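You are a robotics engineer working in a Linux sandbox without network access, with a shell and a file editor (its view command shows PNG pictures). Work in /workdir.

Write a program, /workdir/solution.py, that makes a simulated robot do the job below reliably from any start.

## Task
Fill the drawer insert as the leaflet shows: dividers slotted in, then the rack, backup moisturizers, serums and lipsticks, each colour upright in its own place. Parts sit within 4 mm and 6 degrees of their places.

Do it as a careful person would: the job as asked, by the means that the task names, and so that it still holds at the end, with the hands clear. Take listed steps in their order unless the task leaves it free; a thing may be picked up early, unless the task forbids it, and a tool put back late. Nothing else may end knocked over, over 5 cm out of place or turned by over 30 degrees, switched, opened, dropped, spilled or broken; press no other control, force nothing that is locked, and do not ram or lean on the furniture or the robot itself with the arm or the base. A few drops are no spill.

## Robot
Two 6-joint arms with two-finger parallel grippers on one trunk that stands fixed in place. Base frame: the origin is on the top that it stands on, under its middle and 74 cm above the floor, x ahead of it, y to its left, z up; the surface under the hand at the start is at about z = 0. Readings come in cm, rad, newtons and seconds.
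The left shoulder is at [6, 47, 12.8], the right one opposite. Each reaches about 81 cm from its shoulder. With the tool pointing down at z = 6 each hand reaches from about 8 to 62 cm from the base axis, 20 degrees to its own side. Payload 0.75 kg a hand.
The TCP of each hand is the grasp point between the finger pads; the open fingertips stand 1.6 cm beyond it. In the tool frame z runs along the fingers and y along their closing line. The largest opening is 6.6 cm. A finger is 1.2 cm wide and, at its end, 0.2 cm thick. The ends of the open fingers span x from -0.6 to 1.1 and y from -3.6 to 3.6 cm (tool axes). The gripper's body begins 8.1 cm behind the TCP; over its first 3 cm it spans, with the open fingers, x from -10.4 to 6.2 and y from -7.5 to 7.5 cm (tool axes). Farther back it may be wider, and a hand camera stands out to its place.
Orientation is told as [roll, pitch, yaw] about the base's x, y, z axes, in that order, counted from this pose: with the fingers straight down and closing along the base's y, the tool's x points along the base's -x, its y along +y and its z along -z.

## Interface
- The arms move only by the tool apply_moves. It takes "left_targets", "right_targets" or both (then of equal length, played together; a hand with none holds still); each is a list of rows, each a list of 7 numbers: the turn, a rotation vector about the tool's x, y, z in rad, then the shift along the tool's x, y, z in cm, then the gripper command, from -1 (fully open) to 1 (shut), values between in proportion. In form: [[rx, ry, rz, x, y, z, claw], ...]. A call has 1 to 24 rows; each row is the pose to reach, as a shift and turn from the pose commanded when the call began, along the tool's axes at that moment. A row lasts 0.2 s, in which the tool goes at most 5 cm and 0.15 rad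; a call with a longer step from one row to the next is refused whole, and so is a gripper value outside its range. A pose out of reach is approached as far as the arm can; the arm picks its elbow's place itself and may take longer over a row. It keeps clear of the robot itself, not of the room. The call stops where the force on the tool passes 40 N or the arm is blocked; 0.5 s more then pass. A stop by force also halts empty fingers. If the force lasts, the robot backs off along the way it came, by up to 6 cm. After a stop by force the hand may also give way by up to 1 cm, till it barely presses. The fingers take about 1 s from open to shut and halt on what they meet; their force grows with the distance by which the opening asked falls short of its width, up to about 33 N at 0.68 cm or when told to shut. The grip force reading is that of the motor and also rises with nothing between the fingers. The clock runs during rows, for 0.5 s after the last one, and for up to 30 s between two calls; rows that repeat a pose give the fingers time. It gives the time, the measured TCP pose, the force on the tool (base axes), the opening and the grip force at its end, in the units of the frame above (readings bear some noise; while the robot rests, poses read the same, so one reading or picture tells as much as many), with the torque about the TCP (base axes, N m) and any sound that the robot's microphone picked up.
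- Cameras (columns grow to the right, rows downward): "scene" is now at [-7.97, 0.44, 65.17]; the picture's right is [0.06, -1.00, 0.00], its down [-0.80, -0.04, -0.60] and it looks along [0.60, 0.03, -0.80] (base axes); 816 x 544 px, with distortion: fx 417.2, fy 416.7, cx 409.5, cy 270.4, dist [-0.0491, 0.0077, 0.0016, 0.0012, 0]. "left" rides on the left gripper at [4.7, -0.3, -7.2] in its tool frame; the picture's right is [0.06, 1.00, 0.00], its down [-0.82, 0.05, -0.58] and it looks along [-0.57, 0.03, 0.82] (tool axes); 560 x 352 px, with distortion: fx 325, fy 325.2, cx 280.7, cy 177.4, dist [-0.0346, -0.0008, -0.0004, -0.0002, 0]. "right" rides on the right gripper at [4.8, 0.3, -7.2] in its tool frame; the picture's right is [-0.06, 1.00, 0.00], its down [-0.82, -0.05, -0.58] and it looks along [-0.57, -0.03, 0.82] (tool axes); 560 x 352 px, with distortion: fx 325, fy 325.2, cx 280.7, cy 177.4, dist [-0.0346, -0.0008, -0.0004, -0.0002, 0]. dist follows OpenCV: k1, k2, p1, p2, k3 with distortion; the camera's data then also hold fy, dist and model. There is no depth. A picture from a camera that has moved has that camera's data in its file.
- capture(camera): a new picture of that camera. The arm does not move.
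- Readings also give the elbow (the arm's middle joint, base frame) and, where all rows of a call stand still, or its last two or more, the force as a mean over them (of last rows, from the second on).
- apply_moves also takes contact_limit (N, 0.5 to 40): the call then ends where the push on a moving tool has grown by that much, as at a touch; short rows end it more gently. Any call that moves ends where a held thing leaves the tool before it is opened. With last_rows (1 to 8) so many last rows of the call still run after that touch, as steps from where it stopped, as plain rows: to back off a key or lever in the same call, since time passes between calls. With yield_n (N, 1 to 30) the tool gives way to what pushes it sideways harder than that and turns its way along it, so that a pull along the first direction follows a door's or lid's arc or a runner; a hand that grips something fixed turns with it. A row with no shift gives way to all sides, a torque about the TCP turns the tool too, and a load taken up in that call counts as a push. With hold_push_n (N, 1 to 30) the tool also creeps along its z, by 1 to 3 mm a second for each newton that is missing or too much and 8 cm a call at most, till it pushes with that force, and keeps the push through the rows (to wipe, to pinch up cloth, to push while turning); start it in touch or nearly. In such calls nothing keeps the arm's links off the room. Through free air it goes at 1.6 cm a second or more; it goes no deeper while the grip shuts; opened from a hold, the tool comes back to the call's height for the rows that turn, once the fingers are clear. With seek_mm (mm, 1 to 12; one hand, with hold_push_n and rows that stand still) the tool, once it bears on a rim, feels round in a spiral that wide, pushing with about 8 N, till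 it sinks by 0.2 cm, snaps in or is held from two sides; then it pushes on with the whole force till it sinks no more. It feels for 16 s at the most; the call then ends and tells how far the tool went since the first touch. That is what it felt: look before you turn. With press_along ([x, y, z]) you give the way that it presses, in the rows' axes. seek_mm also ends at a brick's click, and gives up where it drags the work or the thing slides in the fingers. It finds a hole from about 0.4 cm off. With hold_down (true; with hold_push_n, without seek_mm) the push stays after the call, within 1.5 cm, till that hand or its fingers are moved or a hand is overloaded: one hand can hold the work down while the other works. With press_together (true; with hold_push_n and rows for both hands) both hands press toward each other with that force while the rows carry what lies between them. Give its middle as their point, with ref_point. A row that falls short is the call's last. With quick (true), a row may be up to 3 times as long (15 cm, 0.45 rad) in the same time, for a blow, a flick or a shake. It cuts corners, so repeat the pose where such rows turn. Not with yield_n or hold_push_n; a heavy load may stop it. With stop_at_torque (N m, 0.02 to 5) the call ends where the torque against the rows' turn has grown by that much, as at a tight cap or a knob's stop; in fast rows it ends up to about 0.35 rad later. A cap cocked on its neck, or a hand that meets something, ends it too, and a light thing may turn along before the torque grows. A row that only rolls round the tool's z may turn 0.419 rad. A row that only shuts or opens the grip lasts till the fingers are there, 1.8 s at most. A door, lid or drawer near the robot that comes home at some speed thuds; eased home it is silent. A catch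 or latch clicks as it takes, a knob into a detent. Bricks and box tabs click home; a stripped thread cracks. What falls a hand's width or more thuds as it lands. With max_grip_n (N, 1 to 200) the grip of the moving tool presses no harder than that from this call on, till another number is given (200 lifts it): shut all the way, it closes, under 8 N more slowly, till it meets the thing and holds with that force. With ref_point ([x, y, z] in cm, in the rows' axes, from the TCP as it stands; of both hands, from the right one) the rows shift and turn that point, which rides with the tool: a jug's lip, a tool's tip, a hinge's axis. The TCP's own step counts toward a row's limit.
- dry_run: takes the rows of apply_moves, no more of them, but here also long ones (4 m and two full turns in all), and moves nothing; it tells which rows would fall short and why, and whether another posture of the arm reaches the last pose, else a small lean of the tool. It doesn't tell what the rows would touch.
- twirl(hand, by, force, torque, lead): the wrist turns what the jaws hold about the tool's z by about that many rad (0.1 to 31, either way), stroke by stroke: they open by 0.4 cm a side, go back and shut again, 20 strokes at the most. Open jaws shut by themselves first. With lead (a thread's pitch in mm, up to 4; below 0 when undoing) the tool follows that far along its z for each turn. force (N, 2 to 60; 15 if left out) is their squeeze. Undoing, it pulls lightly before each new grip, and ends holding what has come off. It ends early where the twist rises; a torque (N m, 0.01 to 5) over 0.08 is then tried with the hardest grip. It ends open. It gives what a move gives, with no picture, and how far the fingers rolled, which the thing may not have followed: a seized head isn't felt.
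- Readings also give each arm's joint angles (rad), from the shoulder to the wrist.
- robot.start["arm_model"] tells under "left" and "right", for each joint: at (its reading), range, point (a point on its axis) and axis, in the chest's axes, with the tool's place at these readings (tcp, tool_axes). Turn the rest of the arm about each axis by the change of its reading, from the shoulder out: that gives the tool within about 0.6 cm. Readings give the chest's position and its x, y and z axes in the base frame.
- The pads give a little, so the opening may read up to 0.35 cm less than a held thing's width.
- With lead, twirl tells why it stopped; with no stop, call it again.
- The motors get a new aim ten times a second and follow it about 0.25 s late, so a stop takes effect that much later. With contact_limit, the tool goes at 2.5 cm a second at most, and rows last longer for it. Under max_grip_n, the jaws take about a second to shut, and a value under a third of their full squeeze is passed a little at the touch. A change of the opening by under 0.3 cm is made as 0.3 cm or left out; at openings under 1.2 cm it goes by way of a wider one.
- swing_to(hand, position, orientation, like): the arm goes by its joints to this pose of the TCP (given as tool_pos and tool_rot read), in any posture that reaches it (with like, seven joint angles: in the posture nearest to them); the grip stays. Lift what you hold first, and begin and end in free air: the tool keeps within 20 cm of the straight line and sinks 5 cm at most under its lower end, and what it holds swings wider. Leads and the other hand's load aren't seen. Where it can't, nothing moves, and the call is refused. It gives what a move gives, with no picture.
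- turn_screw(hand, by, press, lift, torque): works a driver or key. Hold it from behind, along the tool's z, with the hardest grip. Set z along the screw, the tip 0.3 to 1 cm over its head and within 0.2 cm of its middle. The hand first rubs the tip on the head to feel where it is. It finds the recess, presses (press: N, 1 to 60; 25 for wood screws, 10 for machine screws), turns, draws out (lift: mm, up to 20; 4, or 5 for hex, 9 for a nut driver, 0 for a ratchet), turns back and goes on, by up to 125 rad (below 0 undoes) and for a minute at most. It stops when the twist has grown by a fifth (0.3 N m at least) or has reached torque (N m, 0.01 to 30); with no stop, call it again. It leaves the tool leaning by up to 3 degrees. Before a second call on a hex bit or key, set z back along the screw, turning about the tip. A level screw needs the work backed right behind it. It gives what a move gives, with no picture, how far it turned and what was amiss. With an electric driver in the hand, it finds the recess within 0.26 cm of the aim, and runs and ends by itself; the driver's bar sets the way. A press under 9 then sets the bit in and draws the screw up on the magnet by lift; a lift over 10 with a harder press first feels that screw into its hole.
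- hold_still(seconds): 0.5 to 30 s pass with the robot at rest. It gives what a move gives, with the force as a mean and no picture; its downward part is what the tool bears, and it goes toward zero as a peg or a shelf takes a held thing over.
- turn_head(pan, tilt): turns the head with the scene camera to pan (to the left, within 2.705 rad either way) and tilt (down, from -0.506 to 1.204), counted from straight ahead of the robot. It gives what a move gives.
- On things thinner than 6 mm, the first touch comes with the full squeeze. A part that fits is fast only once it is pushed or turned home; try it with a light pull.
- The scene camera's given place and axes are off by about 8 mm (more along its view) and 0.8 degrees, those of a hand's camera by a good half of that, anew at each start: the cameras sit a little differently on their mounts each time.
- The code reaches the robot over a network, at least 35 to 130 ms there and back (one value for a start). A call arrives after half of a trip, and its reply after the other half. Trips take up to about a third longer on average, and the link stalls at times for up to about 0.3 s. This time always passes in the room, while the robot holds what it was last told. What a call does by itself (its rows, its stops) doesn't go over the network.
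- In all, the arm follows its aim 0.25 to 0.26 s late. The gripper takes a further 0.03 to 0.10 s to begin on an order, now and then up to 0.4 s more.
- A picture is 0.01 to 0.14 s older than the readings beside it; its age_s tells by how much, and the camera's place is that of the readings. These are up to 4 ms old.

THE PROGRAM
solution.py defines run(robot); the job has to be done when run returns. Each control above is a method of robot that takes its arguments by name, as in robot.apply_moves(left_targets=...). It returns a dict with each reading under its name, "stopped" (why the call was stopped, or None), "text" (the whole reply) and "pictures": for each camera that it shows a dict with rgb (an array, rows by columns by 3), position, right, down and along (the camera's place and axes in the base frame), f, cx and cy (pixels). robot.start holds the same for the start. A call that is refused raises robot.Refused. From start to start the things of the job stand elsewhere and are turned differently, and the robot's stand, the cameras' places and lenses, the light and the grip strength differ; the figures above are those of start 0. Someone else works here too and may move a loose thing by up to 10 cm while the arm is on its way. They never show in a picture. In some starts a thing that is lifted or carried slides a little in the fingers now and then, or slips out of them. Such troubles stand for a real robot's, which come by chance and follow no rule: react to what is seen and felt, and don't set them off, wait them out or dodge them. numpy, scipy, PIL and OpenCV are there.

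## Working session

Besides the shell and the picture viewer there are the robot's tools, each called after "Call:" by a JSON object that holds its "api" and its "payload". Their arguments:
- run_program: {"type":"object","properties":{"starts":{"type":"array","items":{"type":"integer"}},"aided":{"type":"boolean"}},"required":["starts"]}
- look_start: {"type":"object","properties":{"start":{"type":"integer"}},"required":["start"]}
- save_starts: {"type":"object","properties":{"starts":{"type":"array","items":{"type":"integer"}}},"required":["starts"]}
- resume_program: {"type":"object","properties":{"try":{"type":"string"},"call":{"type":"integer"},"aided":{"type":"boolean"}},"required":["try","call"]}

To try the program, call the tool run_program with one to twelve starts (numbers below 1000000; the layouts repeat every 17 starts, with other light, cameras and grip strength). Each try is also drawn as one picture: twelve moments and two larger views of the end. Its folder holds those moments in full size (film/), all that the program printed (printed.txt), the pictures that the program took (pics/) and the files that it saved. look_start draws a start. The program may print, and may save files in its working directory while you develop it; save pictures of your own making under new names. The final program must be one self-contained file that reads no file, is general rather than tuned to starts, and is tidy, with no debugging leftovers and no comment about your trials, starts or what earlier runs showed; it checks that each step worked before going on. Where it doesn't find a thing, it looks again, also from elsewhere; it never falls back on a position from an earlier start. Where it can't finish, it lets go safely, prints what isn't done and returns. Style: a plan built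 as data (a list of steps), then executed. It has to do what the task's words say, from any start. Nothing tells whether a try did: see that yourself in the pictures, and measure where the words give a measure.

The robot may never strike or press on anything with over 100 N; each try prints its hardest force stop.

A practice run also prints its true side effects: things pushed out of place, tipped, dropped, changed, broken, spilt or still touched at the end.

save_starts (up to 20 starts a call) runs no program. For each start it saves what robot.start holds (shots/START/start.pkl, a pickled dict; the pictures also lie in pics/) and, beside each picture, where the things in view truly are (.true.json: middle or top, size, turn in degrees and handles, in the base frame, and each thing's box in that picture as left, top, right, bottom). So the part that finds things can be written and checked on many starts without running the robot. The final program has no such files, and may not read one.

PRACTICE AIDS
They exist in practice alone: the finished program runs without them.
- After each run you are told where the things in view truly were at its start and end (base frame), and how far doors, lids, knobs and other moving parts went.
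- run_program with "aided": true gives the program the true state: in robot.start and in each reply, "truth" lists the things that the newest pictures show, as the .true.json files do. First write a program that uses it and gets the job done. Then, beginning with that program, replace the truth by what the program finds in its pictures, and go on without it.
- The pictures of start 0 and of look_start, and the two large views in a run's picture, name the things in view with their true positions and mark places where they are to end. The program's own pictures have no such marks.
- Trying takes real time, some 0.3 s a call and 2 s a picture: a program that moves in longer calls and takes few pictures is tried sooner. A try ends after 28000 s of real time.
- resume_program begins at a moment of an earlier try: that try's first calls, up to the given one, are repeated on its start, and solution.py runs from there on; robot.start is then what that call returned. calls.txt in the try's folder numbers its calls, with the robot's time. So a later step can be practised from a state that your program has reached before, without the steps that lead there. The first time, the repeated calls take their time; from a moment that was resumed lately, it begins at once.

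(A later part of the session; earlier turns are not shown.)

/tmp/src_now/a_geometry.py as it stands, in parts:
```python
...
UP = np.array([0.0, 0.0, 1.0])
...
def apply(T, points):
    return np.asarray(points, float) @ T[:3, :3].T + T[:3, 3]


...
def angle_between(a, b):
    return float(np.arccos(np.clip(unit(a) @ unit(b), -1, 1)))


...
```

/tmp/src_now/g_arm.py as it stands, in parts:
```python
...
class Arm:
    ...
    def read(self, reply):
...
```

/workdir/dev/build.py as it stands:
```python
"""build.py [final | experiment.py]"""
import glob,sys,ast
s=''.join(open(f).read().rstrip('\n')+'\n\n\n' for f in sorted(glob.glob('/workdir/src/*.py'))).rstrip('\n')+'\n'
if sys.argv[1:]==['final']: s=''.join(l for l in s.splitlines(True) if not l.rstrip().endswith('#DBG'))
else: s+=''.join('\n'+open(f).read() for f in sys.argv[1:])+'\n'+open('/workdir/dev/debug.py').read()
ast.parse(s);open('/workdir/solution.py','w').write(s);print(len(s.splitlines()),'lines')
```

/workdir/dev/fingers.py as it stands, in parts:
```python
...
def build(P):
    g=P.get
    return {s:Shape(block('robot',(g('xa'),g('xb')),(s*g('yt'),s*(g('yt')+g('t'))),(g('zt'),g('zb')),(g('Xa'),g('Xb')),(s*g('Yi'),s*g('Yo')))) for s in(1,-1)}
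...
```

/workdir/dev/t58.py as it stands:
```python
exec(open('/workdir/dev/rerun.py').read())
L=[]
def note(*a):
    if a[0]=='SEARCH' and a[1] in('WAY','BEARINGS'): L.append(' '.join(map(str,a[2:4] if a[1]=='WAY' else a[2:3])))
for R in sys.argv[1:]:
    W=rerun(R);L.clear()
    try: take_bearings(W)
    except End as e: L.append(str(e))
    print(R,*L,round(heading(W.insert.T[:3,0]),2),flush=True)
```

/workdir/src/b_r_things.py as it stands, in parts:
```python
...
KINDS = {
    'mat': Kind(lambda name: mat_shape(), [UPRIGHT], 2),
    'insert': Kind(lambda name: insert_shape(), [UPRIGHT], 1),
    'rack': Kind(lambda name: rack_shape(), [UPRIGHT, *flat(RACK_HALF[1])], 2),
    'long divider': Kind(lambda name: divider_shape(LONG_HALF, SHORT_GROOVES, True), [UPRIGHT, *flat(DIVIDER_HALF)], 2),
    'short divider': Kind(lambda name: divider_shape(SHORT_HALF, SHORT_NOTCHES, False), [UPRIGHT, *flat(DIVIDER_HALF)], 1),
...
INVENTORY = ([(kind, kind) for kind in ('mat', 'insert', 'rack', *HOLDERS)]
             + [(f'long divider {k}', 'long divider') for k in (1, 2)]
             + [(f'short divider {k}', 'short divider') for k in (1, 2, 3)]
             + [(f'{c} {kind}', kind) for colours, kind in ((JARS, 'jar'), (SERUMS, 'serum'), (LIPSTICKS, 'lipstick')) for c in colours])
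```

```bash
cd /workdir; export OMP_NUM_THREADS=1; R=$(ls -d runs/02[679]_* runs/036_* | xargs -n1 basename); (timeout 540 python3 dev/t58.py $(echo $R | cut -d' ' -f1-15) > v/m1.txt 2>&1 & timeout 540 python3 dev/t58.py $(echo $R | cut -d' ' -f16-30) > v/m2.txt 2>&1; wait); cat v/m1.txt v/m2.txt | cut -c1-220
```

```text
026_start102 either [298, 227] either [369, 285] insert [4631.9 3657.8] [0.71  0.803 0.825 0.771 0.797 0.799] -0.0
026_start105 either [264, 190] either [424, 320] insert [4317.9 3304. ] [0.621 0.772 0.76  0.8   0.793 0.808] -0.01
026_start109 either [266, 199] either [372, 299] insert [4187.  3240.9] [0.659 0.813 0.71  0.747 0.763 0.807] 0.0
026_start112 either [324, 242] either [240, 178] insert [3744.2 2715.1] [0.732 0.776 0.766 0.602 0.781 0.718] 0.0
026_start113 either [276, 238] either [339, 264] insert [3833.5 2910.3] [0.685 0.719 0.753 0.723 0.724 0.736] 0.03
026_start117 either [244, 188] either [397, 309] insert [4087.8 3095.8] [0.709 0.763 0.65  0.795 0.778 0.742] -0.02
027_start108 either [309, 216] either [393, 298] insert [4375.7 3264. ] [0.722 0.838 0.804 0.761 0.793 0.726] -0.01
027_start110 either [349, 282] either [458, 361] insert [4609.4 3553.9] [0.761 0.822 0.789 0.799 0.801 0.752] 0.0
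027_start114 either [278, 197] either [367, 294] insert [4102.9 3127.8] [0.715 0.831 0.766 0.84  0.833 0.696] -0.03
027_start115 either [147, 118] either [336, 244] insert [2998.2 2079.8] [0.756 0.799 0.761 0.669 0.823 0.68 ] 0.0
027_start116 either [319, 251] either [380, 256] insert [4827.3 3738.6] [0.7   0.822 0.799 0.782 0.829 0.767] -0.01
027_start129 either [355, 290] either [233, 162] insert [3769.1 2735.1] [0.746 0.824 0.775 0.697 0.841 0.7  ] 0.0
029_start141 either [240, 182] either [276, 197] insert [4032.5 2989.7] [0.676 0.858 0.794 0.721 0.824 0.692] -0.0
029_start200 either [329, 241] either [395, 314] insert [3893.7 2858.1] [0.684 0.776 0.679 0.757 0.764 0.696] 0.0
029_start201 either [273, 227] either [352, 257] insert [4287.8 3294. ] [0.703 0.835 0.791 0.792 0.813 0.745] -0.0
029_start202 either [242, 184] either [315, 218] insert [3401.7 2559. ] [0.678 0.741 0.664 0.741 0.715 0.761] -0.02
029_start203 either [423, 352] either [377, 299] insert [4745.8 3805.5] [0.778 0.827 0.798 0.767 0.782 0.804] 0.01
029_start204 either [314, 234] either [328, 243] insert [3868.3 2750.2] [0.708 0.805 0.751 0.685 0.787 0.632] -0.0
029_start205 either [253, 186] either [399, 316] insert [4360.1 3426. ] [0.692 0.827 0.786 0.8   0.773 0.793] -0.0
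029_start206 either [255, 183] either [311, 205] insert [4017.1 3073.8] [0.689 0.807 0.719 0.687 0.81  0.734] 0.01
029_start207 either [307, 247] either [389, 303] insert [4257.  3253.7] [0.668 0.794 0.73  0.786 0.779 0.78 ] -0.01
029_start208 either [320, 240] either [406, 316] insert [4239.5 3203.3] [0.723 0.764 0.678 0.737 0.773 0.825] 0.01
029_start209 either [331, 258] either [463, 362] insert [4578.3 3471.8] [0.716 0.799 0.782 0.791 0.777 0.765] 0.0
029_start210 either [328, 243] either [491, 392] insert [4405.1 3333.3] [0.68  0.822 0.701 0.842 0.732 0.808] -0.01
036_start141 either [244, 188] either [279, 196] insert [4086.1 3046.9] [0.681 0.856 0.801 0.717 0.824 0.699] -0.0
036_start306 either [316, 251] either [385, 293] insert [4577.8 3509.1] [0.711 0.802 0.808 0.771 0.815 0.737] -0.0
036_start328 either [284, 210] either [369, 281] insert [4673.1 3672. ] [0.751 0.818 0.805 0.835 0.801 0.798] 0.0
036_start365 either [131, 226] either [411, 353] insert [3787.3 2802. ] [0.652 0.81  0.64  0.766 0.782 0.826] -0.0
036_start370 either [202, 153] either [314, 253] insert [3506.5 2436.8] [0.621 0.768 0.786 0.729 0.799 0.634] -0.0
036_start388 either [301, 248] either [242, 187] insert [4125.1 3146.7] [0.704 0.813 0.772 0.733 0.812 0.689] -0.01
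```

```bash
cd /workdir; cp -r src bak/src_022; cat src/g_arm.py src/k_a_places.py src/k_grasps.py
```

```text
# ----------------------------------------------------------------------------
# Moving an arm
# ----------------------------------------------------------------------------

FOOT_DOUBT = spread((0.55, 0.3, 0.15), (0.003, 0.005, 0.007))
JOINT_DOUBT = spread((0.009, 0.007, 0.006), (0.04, 0.03, 0.045))
FLEX_DOUBT = spread(0.1, 0.004)
FLEX_REACH = 1.0
MOUNT_DOUBT = spread((0.35, 0.35, 0.45), 0.006)

# Friction: how far a joint's aim has to lead it, upward and downward.
LEAD_UP = np.array([0.003, 0.006, 0.008, 0.002, 0.004, 0.003])
LEAD_DOWN = np.array([-0.003, -0.02, -0.006, -0.002, -0.005, -0.003])
LEAD_REST = (LEAD_UP + LEAD_DOWN) / 2
STILL = 0.002
# Coming from here, each joint has taken up its friction in the way that it does on the way down.
RUN_UP = np.array([0.01, -0.035, -0.02, 0.01, 0.055, 0.012])
ROWS_PER_CALL, ROW_SHIFT, ROW_TURN = 24, 4.0, 0.12
WRIGGLES = 4.5


class Trouble(Exception):
    """Something didn't go as planned; the step may be tried again."""


class OutOfReach(Trouble):
    """The arm can't take up a pose."""


class Arm:
    def __init__(self, robot, beliefs, side):
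        self.robot, self.side, self.sign = robot, side, np.sign(SHOULDERS[side][1])
        self.joints = Joints(Frame(beliefs, None, pose(SHOULDERS[side]), FOOT_DOUBT), side, JOINT_DOUBT)
        self.tool = Frame(beliefs, self.joints, doubt=FLEX_DOUBT)
        mount = inverse(read_pose(robot.start, side)) @ told_pose(robot.start['pictures'][side])
        self.camera = Frame(beliefs, self.tool, mount, MOUNT_DOUBT)
        self.fingers = {s: Frame(beliefs, self.tool, shape=shape) for s, shape in FINGERS.items()}
        self.read(robot.start)
        self.aim, self.sag, self.claw, self.load, self.grip = self.q, np.zeros(6), -1.0, None, None

    @property
    def q(self):
        return self.joints.q

    def read(self, reply):
        for frame in self.camera.beliefs.frames:
            if frame.parent is self.camera:
                frame.attach(None)
        q = backward(self.side, read_pose(reply, self.side))
        kept = np.exp(-norm(q - self.q) / FLEX_REACH)
        self.tool.local = nudged(pose(), kept * offset(self.tool.local, pose()))
        self.tool.fade(kept, FLEX_DOUBT)
        self.joints.q = q
        self.gap = reply[self.side + '_finger_gap']
        self.force = np.array(reply[self.side + '_ft_force'])  #DBG
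        for s, finger in self.fingers.items():
            finger.local = finger_pose(s, self.gap)

    def tool_at(self, q):
        """Where the tool truly is at these joint readings."""
        return self.joints.at(q) @ self.tool.local

    def solve(self, T):
        """The joint readings at which the tool truly is at T."""
        return self.joints.solve(T @ inverse(self.tool.local))

    def parts(self, q=None, gap=None):
        q = self.q if q is None else q
        return arm_parts(self.side, q + self.joints.local, self.tool_at(q), self.gap if gap is None else gap)

    def skin(self, q, gap=None, whole=False):
        """Points on the hand and the forearm, or on the whole arm."""
        upper, fore, _ = links(self.side, q + self.joints.local)
        parts = [apply(self.tool_at(q), hand_skin(self.gap if gap is None else gap)), apply(fore, LIMBS[1].skin(2.0))]
        return np.concatenate(parts + [apply(upper, LIMBS[0].skin(2.0))] * whole)

    def _row(self, start, aim):
        T = inverse(forward(self.side, start)) @ forward(self.side, aim)
        return np.r_[rot_log(T[:3, :3]), T[:3, 3], self.claw].tolist()

    def _send(self, aims):
        """Plays joint aims as rows, in as few calls as the limits allow."""
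        aims = list(aims)
        while aims:
            start, rows = self.aim, []
            while aims and len(rows) < ROWS_PER_CALL and (not rows or norm(rows[-1][:3]) < 2.2):
                step = offset(forward(self.side, aims[0]), forward(self.side, self.aim))
                share = 1 / np.ceil(max(norm(step[:3]) / ROW_SHIFT, norm(step[3:]) / ROW_TURN, 1))
                self.aim = aims.pop(0) if share == 1 else self.aim + share * (aims[0] - self.aim)
                rows.append(self._row(start, self.aim))
            try:
                reply = self.robot.apply_moves(**{self.side + '_targets': rows})
            except self.robot.Refused as refusal:
                self.aim = start
                raise Trouble(f'a move of the {self.side} arm was refused: {refusal}')
            self.read(reply)
            note('move', self.side, len(rows), self.aim, self.q, self.gap, self.force, reply['stopped'], reply['text'])  #DBG
            if reply['stopped']:
                self.aim = self.q
                raise Trouble(f'the {self.side} arm was stopped: {reply["stopped"]}')
            if 'out of reach' in reply['text']:
                self.aim = self.q + LEAD_REST
                raise OutOfReach(f'the {self.side} arm fell short')

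    def can_follow(self, path):
        """Asks the robot whether the arm gets along a path without meeting the robot's own body."""
        rows, last, ending = [], np.zeros(3), np.arange(len(path))[-5:]
        for k in np.union1d(np.linspace(0, len(path) - 1, ROWS_PER_CALL - len(ending)).astype(int), ending):
            row = self._row(self.aim, path[k])
            last = min((row[:3] - turns * 2 * np.pi * unit(row[:3]) for turns in (0, 1)), key=lambda w: norm(w - last))
            rows.append(last.tolist() + row[3:])
        try:
            reply = self.robot.dry_run(**{self.side + '_targets': rows})
        except self.robot.Refused:
            return True
        note('DRY', self.side, reply['text'][:300].replace('\n', ' '))  #DBG
        return 'would meet the robot' not in reply['text']

    def follow(self, path):
        """Follows a path of joint readings, with the aims leading by the joints' friction and sag."""
        aims, anchor, lead = [], self.q.copy(), LEAD_REST.copy()
        for q in path:
            change = q - anchor
            pull = np.clip(change / STILL, -1, 1)
            moving = np.abs(pull) == 1
            lead = np.where(moving | (np.abs(lead - LEAD_REST) < (LEAD_UP - LEAD_REST) * 0.999),
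                            LEAD_REST + pull * (LEAD_UP - LEAD_REST), lead)
            anchor = np.where(moving, q, anchor)
            aims.append(q + lead + self.sag)
        self._send(aims)

    def approach(self, T, learn):
        """Comes down to a pose in free air, always in the same way; a share of the miss is put down to sag."""
        q = self.solve(T)
        self.follow(self.sweep(q + RUN_UP) + [q + share * RUN_UP for share in (1.0, 0.7, 0.45, 0.25, 0.1, 0.0)])
        self.sag = np.clip(self.sag + learn * (q - self.q), -0.03, 0.03)

    def line(self, T, pace):
        """A straight, eased path of the tool, at about pace cm a row."""
        start = self.tool.T
        step = offset(T, start)
        count = int(np.ceil(max(norm(step[:3]), 25 * norm(step[3:])) / pace + 0.5))
        return [self.solve(nudged(start, step * t)) for t in eased(count)]

    def wriggle(self, T, radius):
        """A slow path of the tool that winds around the straight one."""
        start, t = self.tool.T, np.arange(1, ROWS_PER_CALL + 1) / ROWS_PER_CALL
        turn, width = 2 * np.pi * WRIGGLES * t, radius * np.clip(np.minimum(8 * t, 7 - 8 * t), 0, 1)
        asides = np.c_[np.cos(turn), np.sin(turn), 0 * t] * width[:, None]
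        return [self.solve(shifted(nudged(start, offset(T, start) * min(1.1 * share, 1)), aside)) for share, aside in zip(t, asides)]

    def sweep(self, q, start=None):
        """An eased path by the joints."""
        start = self.q if start is None else start
        poses = [forward(self.side, start + t * (q - start)) for t in np.linspace(0, 1, 7)]
        steps = np.array([offset(b, a) for a, b in zip(poses, poses[1:])])
        length = np.sum(np.maximum(np.linalg.norm(steps[:, :3], axis=1) / ROW_SHIFT, np.linalg.norm(steps[:, 3:], axis=1) / ROW_TURN))
        return [start + t * (q - start) for t in eased(int(1.15 * length + 2.5))]

    def lift(self, rise):
        self.follow(self.line(withdrawn(self.tool.T, rise), 1.0))

    def set_gap(self, gap):
        self.claw = float(np.clip(1 - 2 * gap / FULL_GAP, -1, 1))
        self._send([self.aim] * 2)


def withdrawn(tool, distance):
    """A tool pose moved up along the faces of its fingers."""
    return shifted(tool, distance * unit(UP - tool[2, 1] * tool[:3, 1]))


def eased(count):
    """Shares of a way, in steps that grow at first and shrink at last."""
    speed = np.minimum(np.minimum(np.arange(count) + 1, count - np.arange(count)), 3)
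    return np.cumsum(speed) / speed.sum()


# ----------------------------------------------------------------------------
# Where the leaflet puts the parts
# ----------------------------------------------------------------------------

CELLS = (10.65, 3.55, -3.55, -10.65)
LONG_ROWS, SHORT_ROW, JAR_ROW, SERUM_ROW, RACK_ROW = (2.81, -3.18), 2.74, 6.25, -0.16, -6.85
ACROSS = rot_z(np.pi / 2)


class Place(namedtuple('Place', 'base seat entry')):
    """A thing's pose in the frame of a base, and the height above it at which the thing first meets walls."""

    def at(self, rise):
        return self.base.T @ shifted(self.seat, rise * UP)


def in_insert(world, x, y, R=None):
    return Place(world.insert, pose((x, y, SEAT), R), RIM - SEAT)


def in_rack(world, hole):
    return Place(world.rack, pose((hole * HOLE_PITCH, 0.0, HOLE_FLOOR)), RACK_HEIGHT - HOLE_FLOOR)


def in_holder(world, kind):
    """The slots for a divider: in both bars of its own holder, and for a short one also in either bar of the long holder."""
    places = []
    for name, holder in HOLDERS.items():
        if world.things[name].found and (kind == holder.holds or kind == 'short divider'):
            middles = (0.0,) if kind == holder.holds else (holder.bars, -holder.bars)
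            places += [Place(world.things[name], pose((x, y, 0.0), rot_z(yaw)), HOLDER_HEIGHT)
                       for x, y, yaw in product(middles, holder.slots, (0.0, np.pi)[:3 - KINDS[kind].turns])]
    return places


def on_mat(world, T):
    return Place(world.mat, inverse(world.mat.T) @ T, 0.0)


def is_free(world, thing, place):
    others = cKDTree(world.skins([thing, place.base]))
    return others.query(apply(place.at(0.0), thing.shape.skin(0.6)), distance_upper_bound=1.0)[0].min() > 0.6
# ----------------------------------------------------------------------------
# Choosing an arm and a grasp
# ----------------------------------------------------------------------------

# The thing's width, the opening to approach with, how far the tips pass a spot, the spots (x, z),
# how far above its seat the thing is let go, how much a leaning hand hinders fitting it,
# the turns about its length from a grasp from above, and by how much the tips may graze what it lies on.
Grip = namedtuple('Grip', 'width opening depth spots drop fuss rolls graze', defaults=(0.0, 0.0, (0.0,), 0.0))
GRIPS = {
    'long divider': Grip(2 * DIVIDER_HALF, 1.8, 0.7, ((-1.2, 1.6), (1.2, 1.6)), fuss=8.0),
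    'short divider': Grip(2 * DIVIDER_HALF, 1.8, 0.7, ((-2.6, 1.7), (-1.9, 1.7), (2.4, 1.7), (3.2, 1.7)), fuss=40.0),
    'rack': Grip(2 * RACK_HALF[1], 6.2, 0.6, ((0.0, 3.4), (0.0, 3.6)), drop=0.6),
    'jar': Grip(5.4, FULL_GAP, 0.7, ((0.0, 3.95), (0.0, 4.25)), drop=0.05),
    'serum': Grip(3.58, 5.0, 0.7, ((0.0, 4.1),), graze=0.3),
    'lipstick': Grip(1.84, 3.2, 0.35, ((0.0, 5.2),), drop=0.1, graze=0.3),
}
SIDES = (-np.pi / 2, np.pi / 2)
FALLEN_GRIPS = {
    'long divider': Grip(DIVIDER_HEIGHT, 4.2, 0.22, ((-3.5, 1.4), (3.5, 1.4)), rolls=SIDES, graze=0.5),
    'short divider': Grip(DIVIDER_HEIGHT, 4.2, 0.22, ((-3.0, 1.4), (3.0, 1.4)), rolls=SIDES, graze=0.5),
    'rack': Grip(RACK_HEIGHT, 5.8, 0.3, ((-2.6, 2.05), (2.6, 2.05)), rolls=SIDES),
}
# How far the fingers may lean from a thing's axis. Round things may also be grasped lying, if need be by the foot.
LEANS = np.radians([0, 10, 20, 30, 38, 45])
ROUND_LEANS = np.r_[LEANS, np.radians([52, 60, 90, 110, 125])]
FOOT_SPOT, FOOT_LEANS = (0.0, 1.8), np.radians([110, 125])
STEEPEST_LEAN, STEEPEST_ROLL = 1.06, 0.8
ROUND_SPINS = np.radians(np.arange(0, 360, 22.5))
LYING_SPINS = np.radians([side + roll for side in (0, 180) for roll in (-28, -15, -8, 8, 15, 28)])
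LIFT = 4.5
LEAST_CLEARANCE = 0.2
MOVE_COST = 4.0
FEW_SPOTS, MANY_SPOTS = 3, 10
BARRED_AROUND = np.array([2.0, 2.0, 2.0, 0.45, 0.45, 0.45])

# A hold is a grasp on a thing at one place. T is the thing's pose, turned to whichever of its like sides suits.
Hold = namedtuple('Hold', 'cost T')
# A move without a place takes a fallen thing up, to be passed to the other hand.
Move = namedtuple('Move', 'cost arm grip grasp start place', defaults=(None,) * 5)
NO_MOVE = Move(np.inf)


@cache
def grasps(thing, grip):
    """Poses of the tool in the thing's frame at which the thing stays clear of the palm."""
    palm, turns = cKDTree(PALM.skin(0.6)), KINDS[thing.kind].turns
    ways = list(product(grip.spots, LEANS if turns else ROUND_LEANS)) + [(FOOT_SPOT, lean) for lean in FOOT_LEANS if not turns]
    poses = [pose((x, 0, z), rot_x(roll) @ rot_z(flip) @ rot_y(signed) @ TOOL_DOWN) @ pose(grip.depth * UP - TIP[:3, 3])
             for ((x, z), lean), roll, flip in product(ways, grip.rolls, (0.0, np.pi) if turns == 1 else (0.0,))
             for signed in sorted({-lean, lean})]
    return [G for G in poses if palm.query(apply(inverse(G), thing.shape.skin(0.6)))[0].min() > 0.8]


def like_poses(thing, T):
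    """The poses that can't be told from this one. The first pose of a round thing has its y level."""
    turns = KINDS[thing.kind].turns
    spins = (0.0, np.pi)[:turns] or ROUND_SPINS
    if not turns and T[2, 2] < 0.99:
        T, spins = T @ pose(R=rot_z(np.arctan2(T[2, 1], T[2, 0]))), np.r_[spins, LYING_SPINS]
    return [T @ pose(R=rot_z(a)) for a in spins]


def effort(world, arm, tool, distance):
    """How awkward it is for an arm to come to a pose from this far away."""
    q, away = arm.solve(tool), arm.solve(withdrawn(tool, distance))
    if not (reachable(world, arm, q, 0.08) and reachable(world, arm, away, 0.05)):
        return np.inf
    return 8 * max(0.0, 1.0 - away[2]) ** 2 + 8 * max(0.0, 0.3 - leeway(q)) ** 2 + 0.12 * (q[5] ** 2 + q[3] ** 2)


@cache
def own_body():
    return cKDTree(np.concatenate([shape.skin(1.0) for shape in FEET]))


class Planner:
    """Finds the cheapest way to bring a thing to a goal, if need be by way of places where it is set down."""

    def __init__(self, world, thing, ignored=(), grip=None):
        self.world, self.thing, self.obstacles = world, thing, Obstacles(world, [thing, *ignored])
        holders = [arm for arm in world.arms.values() if arm.load is thing and not grip]
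        self.grip = holders[0].grip if holders else grip or (FALLEN_GRIPS if thing.fallen else GRIPS)[thing.kind]
        self.grasps = [inverse(thing.local)] if holders else grasps(thing, self.grip)
        self.keys = list(product(holders or world.arms.values(), range(len(self.grasps))))
        self.skin, self._holds = hand_skin(self.grip.opening), {}

    def strain(self, arm, tool):
        """How awkward a pose is for an arm, and how like the poses that it has failed to reach."""
        lean, roll = angle_between(tool[:3, 2], -UP), abs(tool[2, 1])
        likeness = [max(0.0, 1 - norm(offset(tool, T) / BARRED_AROUND)) for other, T in self.world.barred if other is arm]
        if lean > STEEPEST_LEAN or roll > np.sin(STEEPEST_ROLL) or max(likeness, default=0.0) > 0.8:
            return np.inf
        return (lean / 0.6) ** 2 + 12 * roll + 30 * sum(likeness) + effort(self.world, arm, tool, LIFT)

    def crowding(self, tool):
        """How near the open hand comes to anything else."""
        points = apply(tool, self.skin) + np.outer(self.skin[:, 2] > 0, self.grip.graze * UP)
        low = points[points[:, 2] < 4.0]
        heights = np.r_[low[:, 2] - self.world.ground(low[:, :2]), 9.0]
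        clearance = self.obstacles.clearance(points, 1.2)
        if min(clearance, heights.min()) < LEAST_CLEARANCE:
            return np.inf
        return 5 * (1.2 - clearance) ** 2 + 0.3 * (5.0 - self.obstacles.fixture_clearance(points[::4], 5.0)) ** 2

    def squeeze(self, arm, tool):
        """Near its own body, the robot is asked whether the hand may go there, with some room to spare or without."""
        body, palm = own_body(), apply(tool, PALM.middle)
        if body.query(apply(tool, self.skin[::4]), distance_upper_bound=6.0)[0].min() > 6.0:
            return 0.0
        for cost, spare in ((0.0, 0.6), (3.0, 0.0)):
            q = arm.solve(shifted(tool, spare * unit(body.data[body.query(palm)[1]] - palm)))
            question = arm, *np.round(q / 0.01)
            if question not in self.world.asked:
                self.world.asked[question] = arm.can_follow(arm.sweep(raised(arm, q, TALLEST))[::3] + descent(arm, q))
            if self.world.asked[question]:
                return cost
        return np.inf

    def hold(self, T, key):
        if (T.tobytes(), key) not in self._holds:
            arm, grasp = key[0], self.grasps[key[1]]
            best = Hold(np.inf, None)
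            for strain, like in sorted(((self.strain(arm, like @ grasp), like) for like in like_poses(self.thing, T)), key=lambda x: x[0]):
                if strain >= best.cost:
                    break
                cost = strain + self.crowding(like @ grasp)
                if cost < best.cost:
                    best = cheapest([best, Hold(cost + self.squeeze(arm, like @ grasp), like)])
            self._holds[T.tobytes(), key] = best
        return self._holds[T.tobytes(), key]

    def move(self, start, place):
        """The best way to do it with one grasp. A thing in hand has no start."""
        best, goal = NO_MOVE, place.at(self.grip.drop)
        for key in self.keys:
            there, grasp = self.hold(goal, key), self.grasps[key[1]]
            cost = MOVE_COST + there.cost + (place.base is self.world.insert) * self.grip.fuss * angle_between(grasp[:3, 2], -UP) ** 2
            if cost < best.cost:
                here = Hold(0.0, None) if start is None else self.hold(start, key)
                if cost + here.cost < best.cost:
                    turned = place._replace(seat=place.seat @ inverse(goal) @ there.T)
                    best = Move(cost + here.cost, key[0], self.grip, grasp, here.T, turned)
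        return best

    def first_move(self, place):
        """The first move of the cheapest way, with the cost of the whole way."""
        if self.thing.fallen:
            best = self._to_meeting()
        else:
            best = self._by_way_of(stops(self.world, self.thing, FEW_SPOTS), place)
            if not best.arm and any(self.hold(self.thing.T, key).cost < np.inf for key in self.keys):
                best = self._by_way_of(stops(self.world, self.thing, MANY_SPOTS), place)
        note('MOVE', self.thing.name, best.cost, best.arm and (best.arm.side, best.grasp[:3, 3], best.place and best.place.at(0)[:3, 3]))  #DBG
        return best

    def _to_meeting(self):
        best, meetings = NO_MOVE, Meetings(self.world, self.thing)
        for arm, k in self.keys:
            hold = self.hold(self.thing.T, (arm, k))
            if hold.cost < best.cost:
                cost = hold.cost + meetings.best(arm, self.grasps[k])[0]
                best = cheapest([best, Move(cost, arm, self.grip, self.grasps[k], hold.T)])
        return best

    def _by_way_of(self, groups, place):
        best, onward = self.move(self.thing.T, place), [(0.0, place)]
        for moves, group in enumerate(groups, 2):
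            if best.cost < moves * (MOVE_COST + 0.5):
                break
            group = [(min(cost + self.move(stop.at(0.0), then).cost for cost, then in onward), stop) for stop in group]
            for cost, stop in sorted(group, key=lambda pair: pair[0]):
                if cost + MOVE_COST < best.cost:
                    move = self.move(self.thing.T, stop)
                    best = cheapest([best, move._replace(cost=cost + move.cost)])
                    onward.append((cost, stop))
        return best


# Where a fallen thing is held for the other hand, rolled halfway up, and from how far that hand comes.
MEETINGS = [pose((x, 0.0, 17.0), rot_z(yaw + flip) @ rot_x(roll))
            for x, yaw, flip, roll in product((20.0, 28.0), (-0.5, 0.0, 0.5), (0.0, np.pi), (-np.pi / 4, np.pi / 4))]
STANDOFF = 11.0


class Meetings:
    """Finds how a thing that is held by its top and bottom is best passed to the other hand, to be set down upright."""

    def __init__(self, world, thing):
        self.world, self.planner = world, Planner(world, thing, grip=GRIPS[thing.kind])
        self.skin, self.places = hand_skin(FALLEN_GRIPS[thing.kind].opening), next(stops(world, thing, FEW_SPOTS))

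    def best(self, giver, given):
        """The cost, the thing's pose and the taker's grasp."""
        world, planner, taker = self.world, self.planner, self.world.other(giver)
        hand, giving = cKDTree(apply(given, self.skin)), [effort(world, giver, T @ given, LIFT) for T in MEETINGS]
        choices = [(np.inf, None, None)]
        for k, grasp in enumerate(planner.grasps):
            room = hand.query(apply(grasp, planner.skin), distance_upper_bound=3.0)[0].min(initial=3.0)
            if room > 1.0:
                onward = min([np.inf] + [planner.hold(place.at(planner.grip.drop), (taker, k)).cost for place in self.places])
                choices += [((3.0 - room) ** 2 + onward + cost + effort(world, taker, T @ grasp, STANDOFF), T, grasp)
                            for cost, T in zip(giving, MEETINGS) if cost + onward < np.inf]
        return min(choices, key=lambda choice: choice[0])


def cheapest(moves):
    return min(moves, key=lambda move: move.cost, default=NO_MOVE)


def free_spots(world, thing, R, count, away_from=None):
    """Level places for a thing that is turned so, with room around them, where both arms reach."""
    grid = np.array(list(product(np.arange(13.0, 34.0, 1.5), np.arange(-25.0, 40.0, 1.5))))
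    outline = (thing.shape.skin(2.0) - thing.shape.middle) @ R.T
    outline[:, :2] += 0.8 * unit(outline[:, :2])
    points = (grid[:, None] + outline[:, :2]).reshape(-1, 2)
    levels = world.ground(points).reshape(len(grid), -1)
    others = np.concatenate([world.skins([thing])] + [apply(T, shape.skin(1.0)) for shape, T in world.fixtures()])
    room = cKDTree(others[:, :2]).query(points, distance_upper_bound=6.0)[0].reshape(len(grid), -1).min(1)
    merit = np.minimum(room, 5.0) - 0.08 * np.hypot(grid[:, 0] - 22.0, grid[:, 1])
    merit[(np.ptp(levels, axis=1) > 0.05) | (levels[:, 0] > 1.3 * MAT_HEIGHT) | (room < 0.7)] = -np.inf
    if away_from is not None:
        merit[np.linalg.norm(grid - away_from[:2], axis=1) < 12.0] = -np.inf
    for _ in range(count):
        best = int(np.argmax(merit))
        if merit[best] > -np.inf:
            yield on_mat(world, pose(np.r_[grid[best], levels[best, 0] - outline[:, 2].min()], R) @ pose(-thing.shape.middle))
        merit[np.linalg.norm(grid - grid[best], axis=1) < 17.0 / np.sqrt(count)] = -np.inf


def stops(world, thing, count, away_from=None):
    """Where a thing may be set down on its way: upright, and before that lying with its foot away from a shoulder."""
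    if thing.kind.endswith('divider'):
        yield [place for place in in_holder(world, thing.kind) if is_free(world, thing, place)]
    else:
        yield list(free_spots(world, thing, ACROSS, count, away_from))
    if not KINDS[thing.kind].turns:
        lying_down = KINDS[thing.kind].stances[1].R
        yield [place for shoulder in SHOULDERS.values()
               for place in free_spots(world, thing, rot_z(heading(shoulder - [22.0, 0.0, 0.0])) @ lying_down, count, away_from)]


def last_resorts(world, thing):
    """Where a held thing may be put in any way at all: as it would rest, or else as it hangs."""
    for Rs in ([stance.R for stance in KINDS[thing.kind].stances], [thing.T[:3, :3]]):
        yield [place for R, yaw in product(Rs, np.arange(8) * np.pi / 4) for place in free_spots(world, thing, rot_z(yaw) @ R, 2)]
```

```bash
cd /workdir; export OMP_NUM_THREADS=1; cat src/f_hand.py; python3 - <<'E'
exec(open('/workdir/dev/lib.py').read())
L=pickle.load(open('/workdir/dev/cache/layouts.pkl','rb'))
for k in sorted(L):
    d=L[k][2];out=[]
    for n,kind in INVENTORY:
        if kind in('jar','serum','lipstick','rack'):
            T=d[n];m=apply(T,KINDS[kind].build(n).middle);t=np.degrees(angle_between(T[:3,2],UP))
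            out.append(f"{n[:2]}{kind[0].upper()}({m[0]:.0f},{m[1]-d['mat'][1,3]+5.2:.0f}{',%d°'%t if t>4 else ''})")
    print(k,' '.join(out))
E
```

```text
# ----------------------------------------------------------------------------
# The robot's build
# ----------------------------------------------------------------------------

SHOULDERS = {'left': np.array([6.0, 47.0, 12.8]), 'right': np.array([6.0, -47.0, 12.8])}
UPPER_ARM, FOREARM, WRIST = np.array([5.955, 0.0, 30.0]), 30.0, 19.975
JOINT_LOW = np.array([-3.0, -1.7, 0.45, -2.95, 0.25, -3.0])
JOINT_HIGH = np.array([3.0, 1.17, 3.0, 2.95, 2.12, 3.0])
FULL_GAP = 6.6


def links(side, q):
    """The frames of the upper arm, the forearm and the tool."""
    upper = pose(SHOULDERS[side], rot_z(q[0]) @ rot_y(q[1]))
    fore = upper @ pose(UPPER_ARM, rot_y(q[2]) @ rot_z(q[3]))
    R = rot_y(q[4]) @ rot_z(q[5])
    return upper, fore, fore @ pose(FOREARM * UP + WRIST * R[:, 2], R)


def forward(side, q):
    return links(side, q)[2]


def joint_nudges(side, q):
    """How each joint nudges the tool."""
    upper, fore, tool = links(side, q)
    wrist = apply(fore, FOREARM * UP)
    axes = np.array([UP, upper[:3, 1], upper[:3, 1], fore[:3, 2], fore[:3, 1], tool[:3, 2]])
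    pivots = np.array([upper[:3, 3], upper[:3, 3], fore[:3, 3], wrist, wrist, wrist])
    return np.r_[np.cross(axes, tool[:3, 3] - pivots).T, axes.T]


def backward(side, T):
    """The joint angles for a tool pose; the arm is stretched out where it is too far."""
    w = T[:3, 3] - WRIST * T[:3, 2] - SHOULDERS[side]
    upper, crook = norm(UPPER_ARM), np.arctan2(UPPER_ARM[0], UPPER_ARM[2])
    bend = np.arccos(np.clip((w @ w - upper ** 2 - FOREARM ** 2) / (2 * upper * FOREARM), -1, 1))
    lean = np.arctan2(np.hypot(w[0], w[1]), w[2]) - np.arctan2(FOREARM * np.sin(bend), upper + FOREARM * np.cos(bend))
    M = (rot_z(heading(w)) @ rot_y(lean + bend)).T @ T[:3, :3]
    return np.array([heading(w), lean - crook, bend + crook, heading(M[:, 2]),
                     np.arccos(np.clip(M[2, 2], -1, 1)), np.arctan2(M[2, 1], -M[2, 0])])


def leeway(q):
    """The least distance of a joint from its limit."""
    return float(np.min(np.minimum(q - JOINT_LOW, JOINT_HIGH - q)))


def read_pose(reply, side):
    roll, pitch, yaw = reply[side + '_tool_rot']
    return pose(reply[side + '_tool_pos'], rot_z(yaw) @ rot_y(pitch) @ rot_x(roll) @ TOOL_DOWN)


class Joints(Frame):
    """The end of an arm. Its state is what the joints' readings are off by; its parent is the arm's foot."""

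    def __init__(self, foot, side, doubt):
        super().__init__(foot.beliefs, foot, np.zeros(6), doubt)
        self.side, self.q, self._cached = side, np.zeros(6), ((None,) * 3, None)

    def at(self, q):
        return self.parent.T @ shifted(forward(self.side, q + self.local), -SHOULDERS[self.side])

    def solve(self, T):
        return backward(self.side, shifted(inverse(self.parent.T) @ T, SHOULDERS[self.side])) - self.local

    @property
    def T(self):
        state = self.q, self.local, self.parent.local
        if any(now is not then for now, then in zip(state, self._cached[0])):
            self._cached = state, self.at(self.q)
        return self._cached[1]

    def correct(self, change):
        self.local = self.local + change

    def jacobian(self):
        J = self._inherited(self.parent)[0]
        J[:, self.slot] = joint_nudges(self.side, self.q + self.local)
        return J


# A finger in its own frame, whose origin is the inner middle of its tip; and the rest of the hand.
TIP = pose((0.54, 0.0, 1.55), rot_y(0.037))
FINGERS = {s: Shape(block('robot', (-0.51, 0.51), (0.0, s * 0.06), (0.0, -6.4), (-2.6, 1.965), (s * 0.652, s * 3.19)))
           for s in (1, -1)}
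KNUCKLES = {s: Shape(block('robot', (-2.7, 2.2), (s * 0.6, s * 3.0), (-6.0, -7.0), (-3.2, 2.7), (s * 0.7, s * 3.0)),
                     block('robot', (-3.2, 2.7), (s * 0.7, s * 3.0), (-7.0, -8.4)),
                     block('robot', (-2.5, 2.0), (s * 0.7, s * 3.0), (-8.4, -10.0))) for s in (1, -1)}
PALM = Shape(block('robot', (-3.0, 3.0), (-7.5, 7.5), (-8.1, -11.2)),
             block('robot', (-3.2, 3.2), (-3.2, 3.2), (-11.2, -23.0)),
             block('robot', (4.0, 6.2), (-1.0, 1.0), (-7.4, -9.4)),
             block('robot', (-11.8, -6.2), (-2.6, 2.6), (-9.0, -14.5)))
LIMBS = (Shape(cone('robot', (-3.0, 32.0), 3.6)), Shape(cone('robot', (-3.0, 33.0), 3.4)))
ELBOW = Shape(cone('robot', (-4.0, 12.0), 6.0))


def finger_pose(sign, gap):
    return shifted(TIP, (0, sign * gap / 2, 0))


def arm_parts(side, q, tool, gap):
    """The placed shapes of an arm."""
    upper, fore, _ = links(side, q)
    parts = [Placed(PALM, tool), Placed(LIMBS[0], upper), Placed(LIMBS[1], fore), Placed(ELBOW, fore)]
    return parts + [Placed(shapes[s], tool @ finger_pose(s, gap)) for shapes in (FINGERS, KNUCKLES) for s in (1, -1)]


def hand_skin(gap):
    """Points all over the hand, in the tool's frame."""
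    parts = [apply(finger_pose(s, gap), shapes[s].skin(spacing))
             for shapes, spacing in ((FINGERS, 0.45), (KNUCKLES, 1.0)) for s in (1, -1)]
    return np.concatenate(parts + [PALM.skin(1.2)])
0 raR(35,-38) whJ(36,30) blJ(36,39) piJ(42,48) grJ(24,45) brS(12,31,89°) blS(30,25) yeS(35,49) teS(22,39) reL(13,-1) piL(28,-18) orL(32,-11) puL(36,-23) blL(31,-25)
1 raR(36,-34) whJ(38,28) blJ(36,47) piJ(37,37) grJ(47,27) brS(24,35) blS(29,25) yeS(46,47) teS(11,24) reL(15,10) piL(29,-27) orL(31,-14) puL(25,-27) blL(31,-42)
2 raR(36,-35) whJ(22,49) blJ(44,48) piJ(40,38) grJ(46,27) brS(29,41) blS(36,26) yeS(35,48) teS(19,39,4°) reL(24,-26) piL(28,-17) orL(31,-17) puL(44,-42) blL(34,-25)
3 raR(28,-36) whJ(24,48) blJ(38,30) piJ(42,47) grJ(41,38) brS(14,26,89°) blS(44,26) yeS(32,45) teS(16,19) reL(25,-22) piL(36,-24) orL(26,-11) puL(20,-29) blL(36,-30)
4 raR(37,-34) whJ(37,28) blJ(28,48) piJ(41,49) grJ(46,27) brS(23,41) blS(29,25) yeS(35,37) teS(22,27) reL(16,-10) piL(34,-42) orL(28,-14) puL(37,-28) blL(27,-38)
5 raR(37,-34) whJ(29,48) blJ(40,38) piJ(20,44) grJ(47,27) brS(29,39) blS(29,25) yeS(39,45) teS(20,30) reL(25,-27) piL(30,-40) orL(29,-12) puL(37,-38) blL(34,-23)
6 raR(36,-34) whJ(38,28) blJ(45,44) piJ(33,40) grJ(45,32) brS(12,27,89°) blS(30,25) yeS(39,48) teS(25,37) reL(20,-12) piL(34,-28) orL(30,-15) puL(27,-27) blL(34,-42,93°)
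7 raR(35,-38) whJ(38,28) blJ(47,37) piJ(27,46) grJ(45,46) brS(14,36,90°) blS(30,25) yeS(37,45) teS(14,24,89°) reL(17,-2) piL(38,-27) orL(27,-13) puL(30,-29) blL(16,-29,89°)
8 raR(31,-41,5°) whJ(44,30) blJ(46,37) piJ(37,37) grJ(41,47) brS(27,37) blS(34,26) yeS(24,48) teS(12,16) reL(14,6,89°) piL(37,-23) orL(25,-14) puL(33,-28) blL(28,-19)
9 raR(36,-38) whJ(38,28) blJ(45,40) piJ(46,49) grJ(47,27) brS(22,27) blS(29,27) yeS(38,47) teS(27,44) reL(16,-7) piL(37,-24) orL(26,-12) puL(32,-29) blL(26,-27)
10 raR(37,-34) whJ(38,28) blJ(32,51,9°) piJ(38,37) grJ(47,27) brS(13,29,89°) blS(29,25) yeS(23,49) teS(8,12) reL(16,1) piL(32,-41) orL(32,-12) puL(33,-28) blL(32,-20)
11 raR(37,-34) whJ(38,28) blJ(46,48) piJ(37,37) grJ(26,48) brS(21,28) blS(29,25) yeS(35,47) teS(20,41) reL(15,-8,89°) piL(38,-24) orL(29,-15) puL(29,-41) blL(31,-23)
12 raR(37,-35) whJ(36,43) blJ(38,30) piJ(25,47) grJ(46,47) brS(11,12) blS(46,26) yeS(39,55,89°) teS(21,32) reL(9,4) piL(23,-28) orL(33,-12) puL(39,-41) blL(28,-28)
13 raR(37,-34) whJ(24,49) blJ(45,48) piJ(46,40) grJ(45,30) brS(29,33) blS(27,27) yeS(38,41) teS(20,28) reL(15,-19,89°) piL(30,-20) orL(31,-12) puL(34,-24) blL(23,-41)
14 raR(39,-42) whJ(38,27) blJ(45,45) piJ(24,49) grJ(47,27) brS(20,37) blS(29,25) yeS(32,39) teS(12,23,89°) reL(9,8) piL(30,-38) orL(32,-12) puL(24,-28) blL(31,-28)
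15 raR(21,-28) whJ(38,27) blJ(46,33) piJ(37,37) grJ(29,48) brS(10,19) blS(29,25) yeS(44,45) teS(12,39,89°) reL(15,-7,89°) piL(40,-42) orL(39,-10) puL(26,-42) blL(38,-25)
16 raR(33,-38) whJ(36,34) blJ(40,47) piJ(46,30) grJ(45,37) brS(19,42) blS(26,26) yeS(20,55,90°) teS(13,29,89°) reL(13,-0) piL(21,-29) orL(26,-15) puL(26,-31) blL(25,-27)
```

```bash
cd /workdir; ls; ls dev bak; wc -l src/*.py; diff -rq src bak/src_022
```

```text
bak
dev
old
pics
runs
shots
solution.py
src
start0
v
bak:
src_001
src_002
src_003
src_004
src_005
src_006
src_007
src_008
src_009
src_010
src_011
src_012
src_013
src_014
src_015_untested
src_016
src_017
src_018
src_019
src_020
src_021
src_022

dev:
P.pkl
ag.sh
again.py
all22.sh
base0.py
build.py
bundle.py
cache
calib_insert.py
calib_insert2.py
camposes.pkl
camposes.py
cmp.py
debug.py
ends.py
fingers.py
gaps.py
left.py
lib.py
mont.py
n.sh
ov.py
peek.py
plot.py
pp.py
r.py
relays.py
replay.py
rerun.py
s.py
shapes.py
t1.py
t10.py
t11.py
t12.py
t13.py
t14.py
t15.py
t16.py
t17.py
t18.py
t19.py
t2.py
t20.py
t21.py
t22.py
t23.py
t24.py
t25.py
t26.py
t27.py
t28.py
t3.py
t30.py
t31.py
t32.py
t33.py
t34.py
t35.py
t36.py
t37.py
t38.py
t39.py
t4.py
t40.py
t41.py
t42.py
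t43.py
t44.py
t45.py
t46.py
t47.py
t48.py
t49.py
t5.py
t50.py
t51.py
t52.py
t53.py
t54.py
t55.py
t56.py
t57.py
t58.py
t6.py
t7.py
t8.py
t9.py
tab.py
truecams.pkl
unused.py
x_all.py
x_collect.py
x_d1.py
x_drop.py
x_long.py
x_noise.py
x_one.py
x_probe.py
x_probe2.py
x_survey.py
x_sv.py
x_two.py
   118 src/a_geometry.py
   233 src/b_models.py
    81 src/b_parts.py
    38 src/b_r_things.py
    98 src/c_beliefs.py
   262 src/d_vision.py
   237 src/e_finding.py
   113 src/f_hand.py
   178 src/g_arm.py
   293 src/h_world.py
   160 src/i_motion.py
   169 src/j_survey.py
    42 src/k_a_places.py
   245 src/k_grasps.py
    57 src/l_a_watching.py
   290 src/l_b_skills.py
   207 src/m_plan.py
  2821 total
```

```bash
cd /workdir; export OMP_NUM_THREADS=1; python3 dev/build.py final; python3 dev/unused.py; wc solution.py; grep -n "DBG\|truth\|open(\|pickle" solution.py | head; sed -n 1,60p solution.py
```

```text
2808 lines
const _ 164
const _ 165
arg back_off world 2617
long lines []
  2808  16265 135668 solution.py
2641:def lower_and_open(world, arm):
from collections import namedtuple
from functools import cache
from itertools import chain, islice, product

import cv2
import numpy as np
from scipy.linalg import block_diag
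from scipy.spatial import cKDTree
from scipy.spatial.transform import Rotation

# ----------------------------------------------------------------------------
# Poses (4 x 4 matrices, cm and rad)
# ----------------------------------------------------------------------------

UP = np.array([0.0, 0.0, 1.0])
TOOL_DOWN = np.diag([-1.0, 1.0, -1.0])


def rot_x(a):
    c, s = np.cos(a), np.sin(a)
    return np.array([[1.0, 0, 0], [0, c, -s], [0, s, c]])


def rot_y(a):
    c, s = np.cos(a), np.sin(a)
    return np.array([[c, 0, s], [0, 1.0, 0], [-s, 0, c]])


def rot_z(a):
    c, s = np.cos(a), np.sin(a)
    return np.array([[c, -s, 0], [s, c, 0], [0, 0, 1.0]])


def rot_exp(w):
    return cv2.Rodrigues(np.array(w, float))[0]


def rot_log(R):
    return Rotation.from_matrix(R).as_rotvec()


def pose(p=(0, 0, 0), R=None):
    T = np.eye(4)
    T[:3, 3] = p
    if R is not None:
        T[:3, :3] = R
    return T


def inverse(T):
    return pose(-T[:3, :3].T @ T[:3, 3], T[:3, :3].T)


def squared(T):
    """The pose with its axes made square to each other."""
    u, _, vt = np.linalg.svd(T[:3, :3])
    return pose(T[:3, 3], u @ vt)


def apply(T, points):
```

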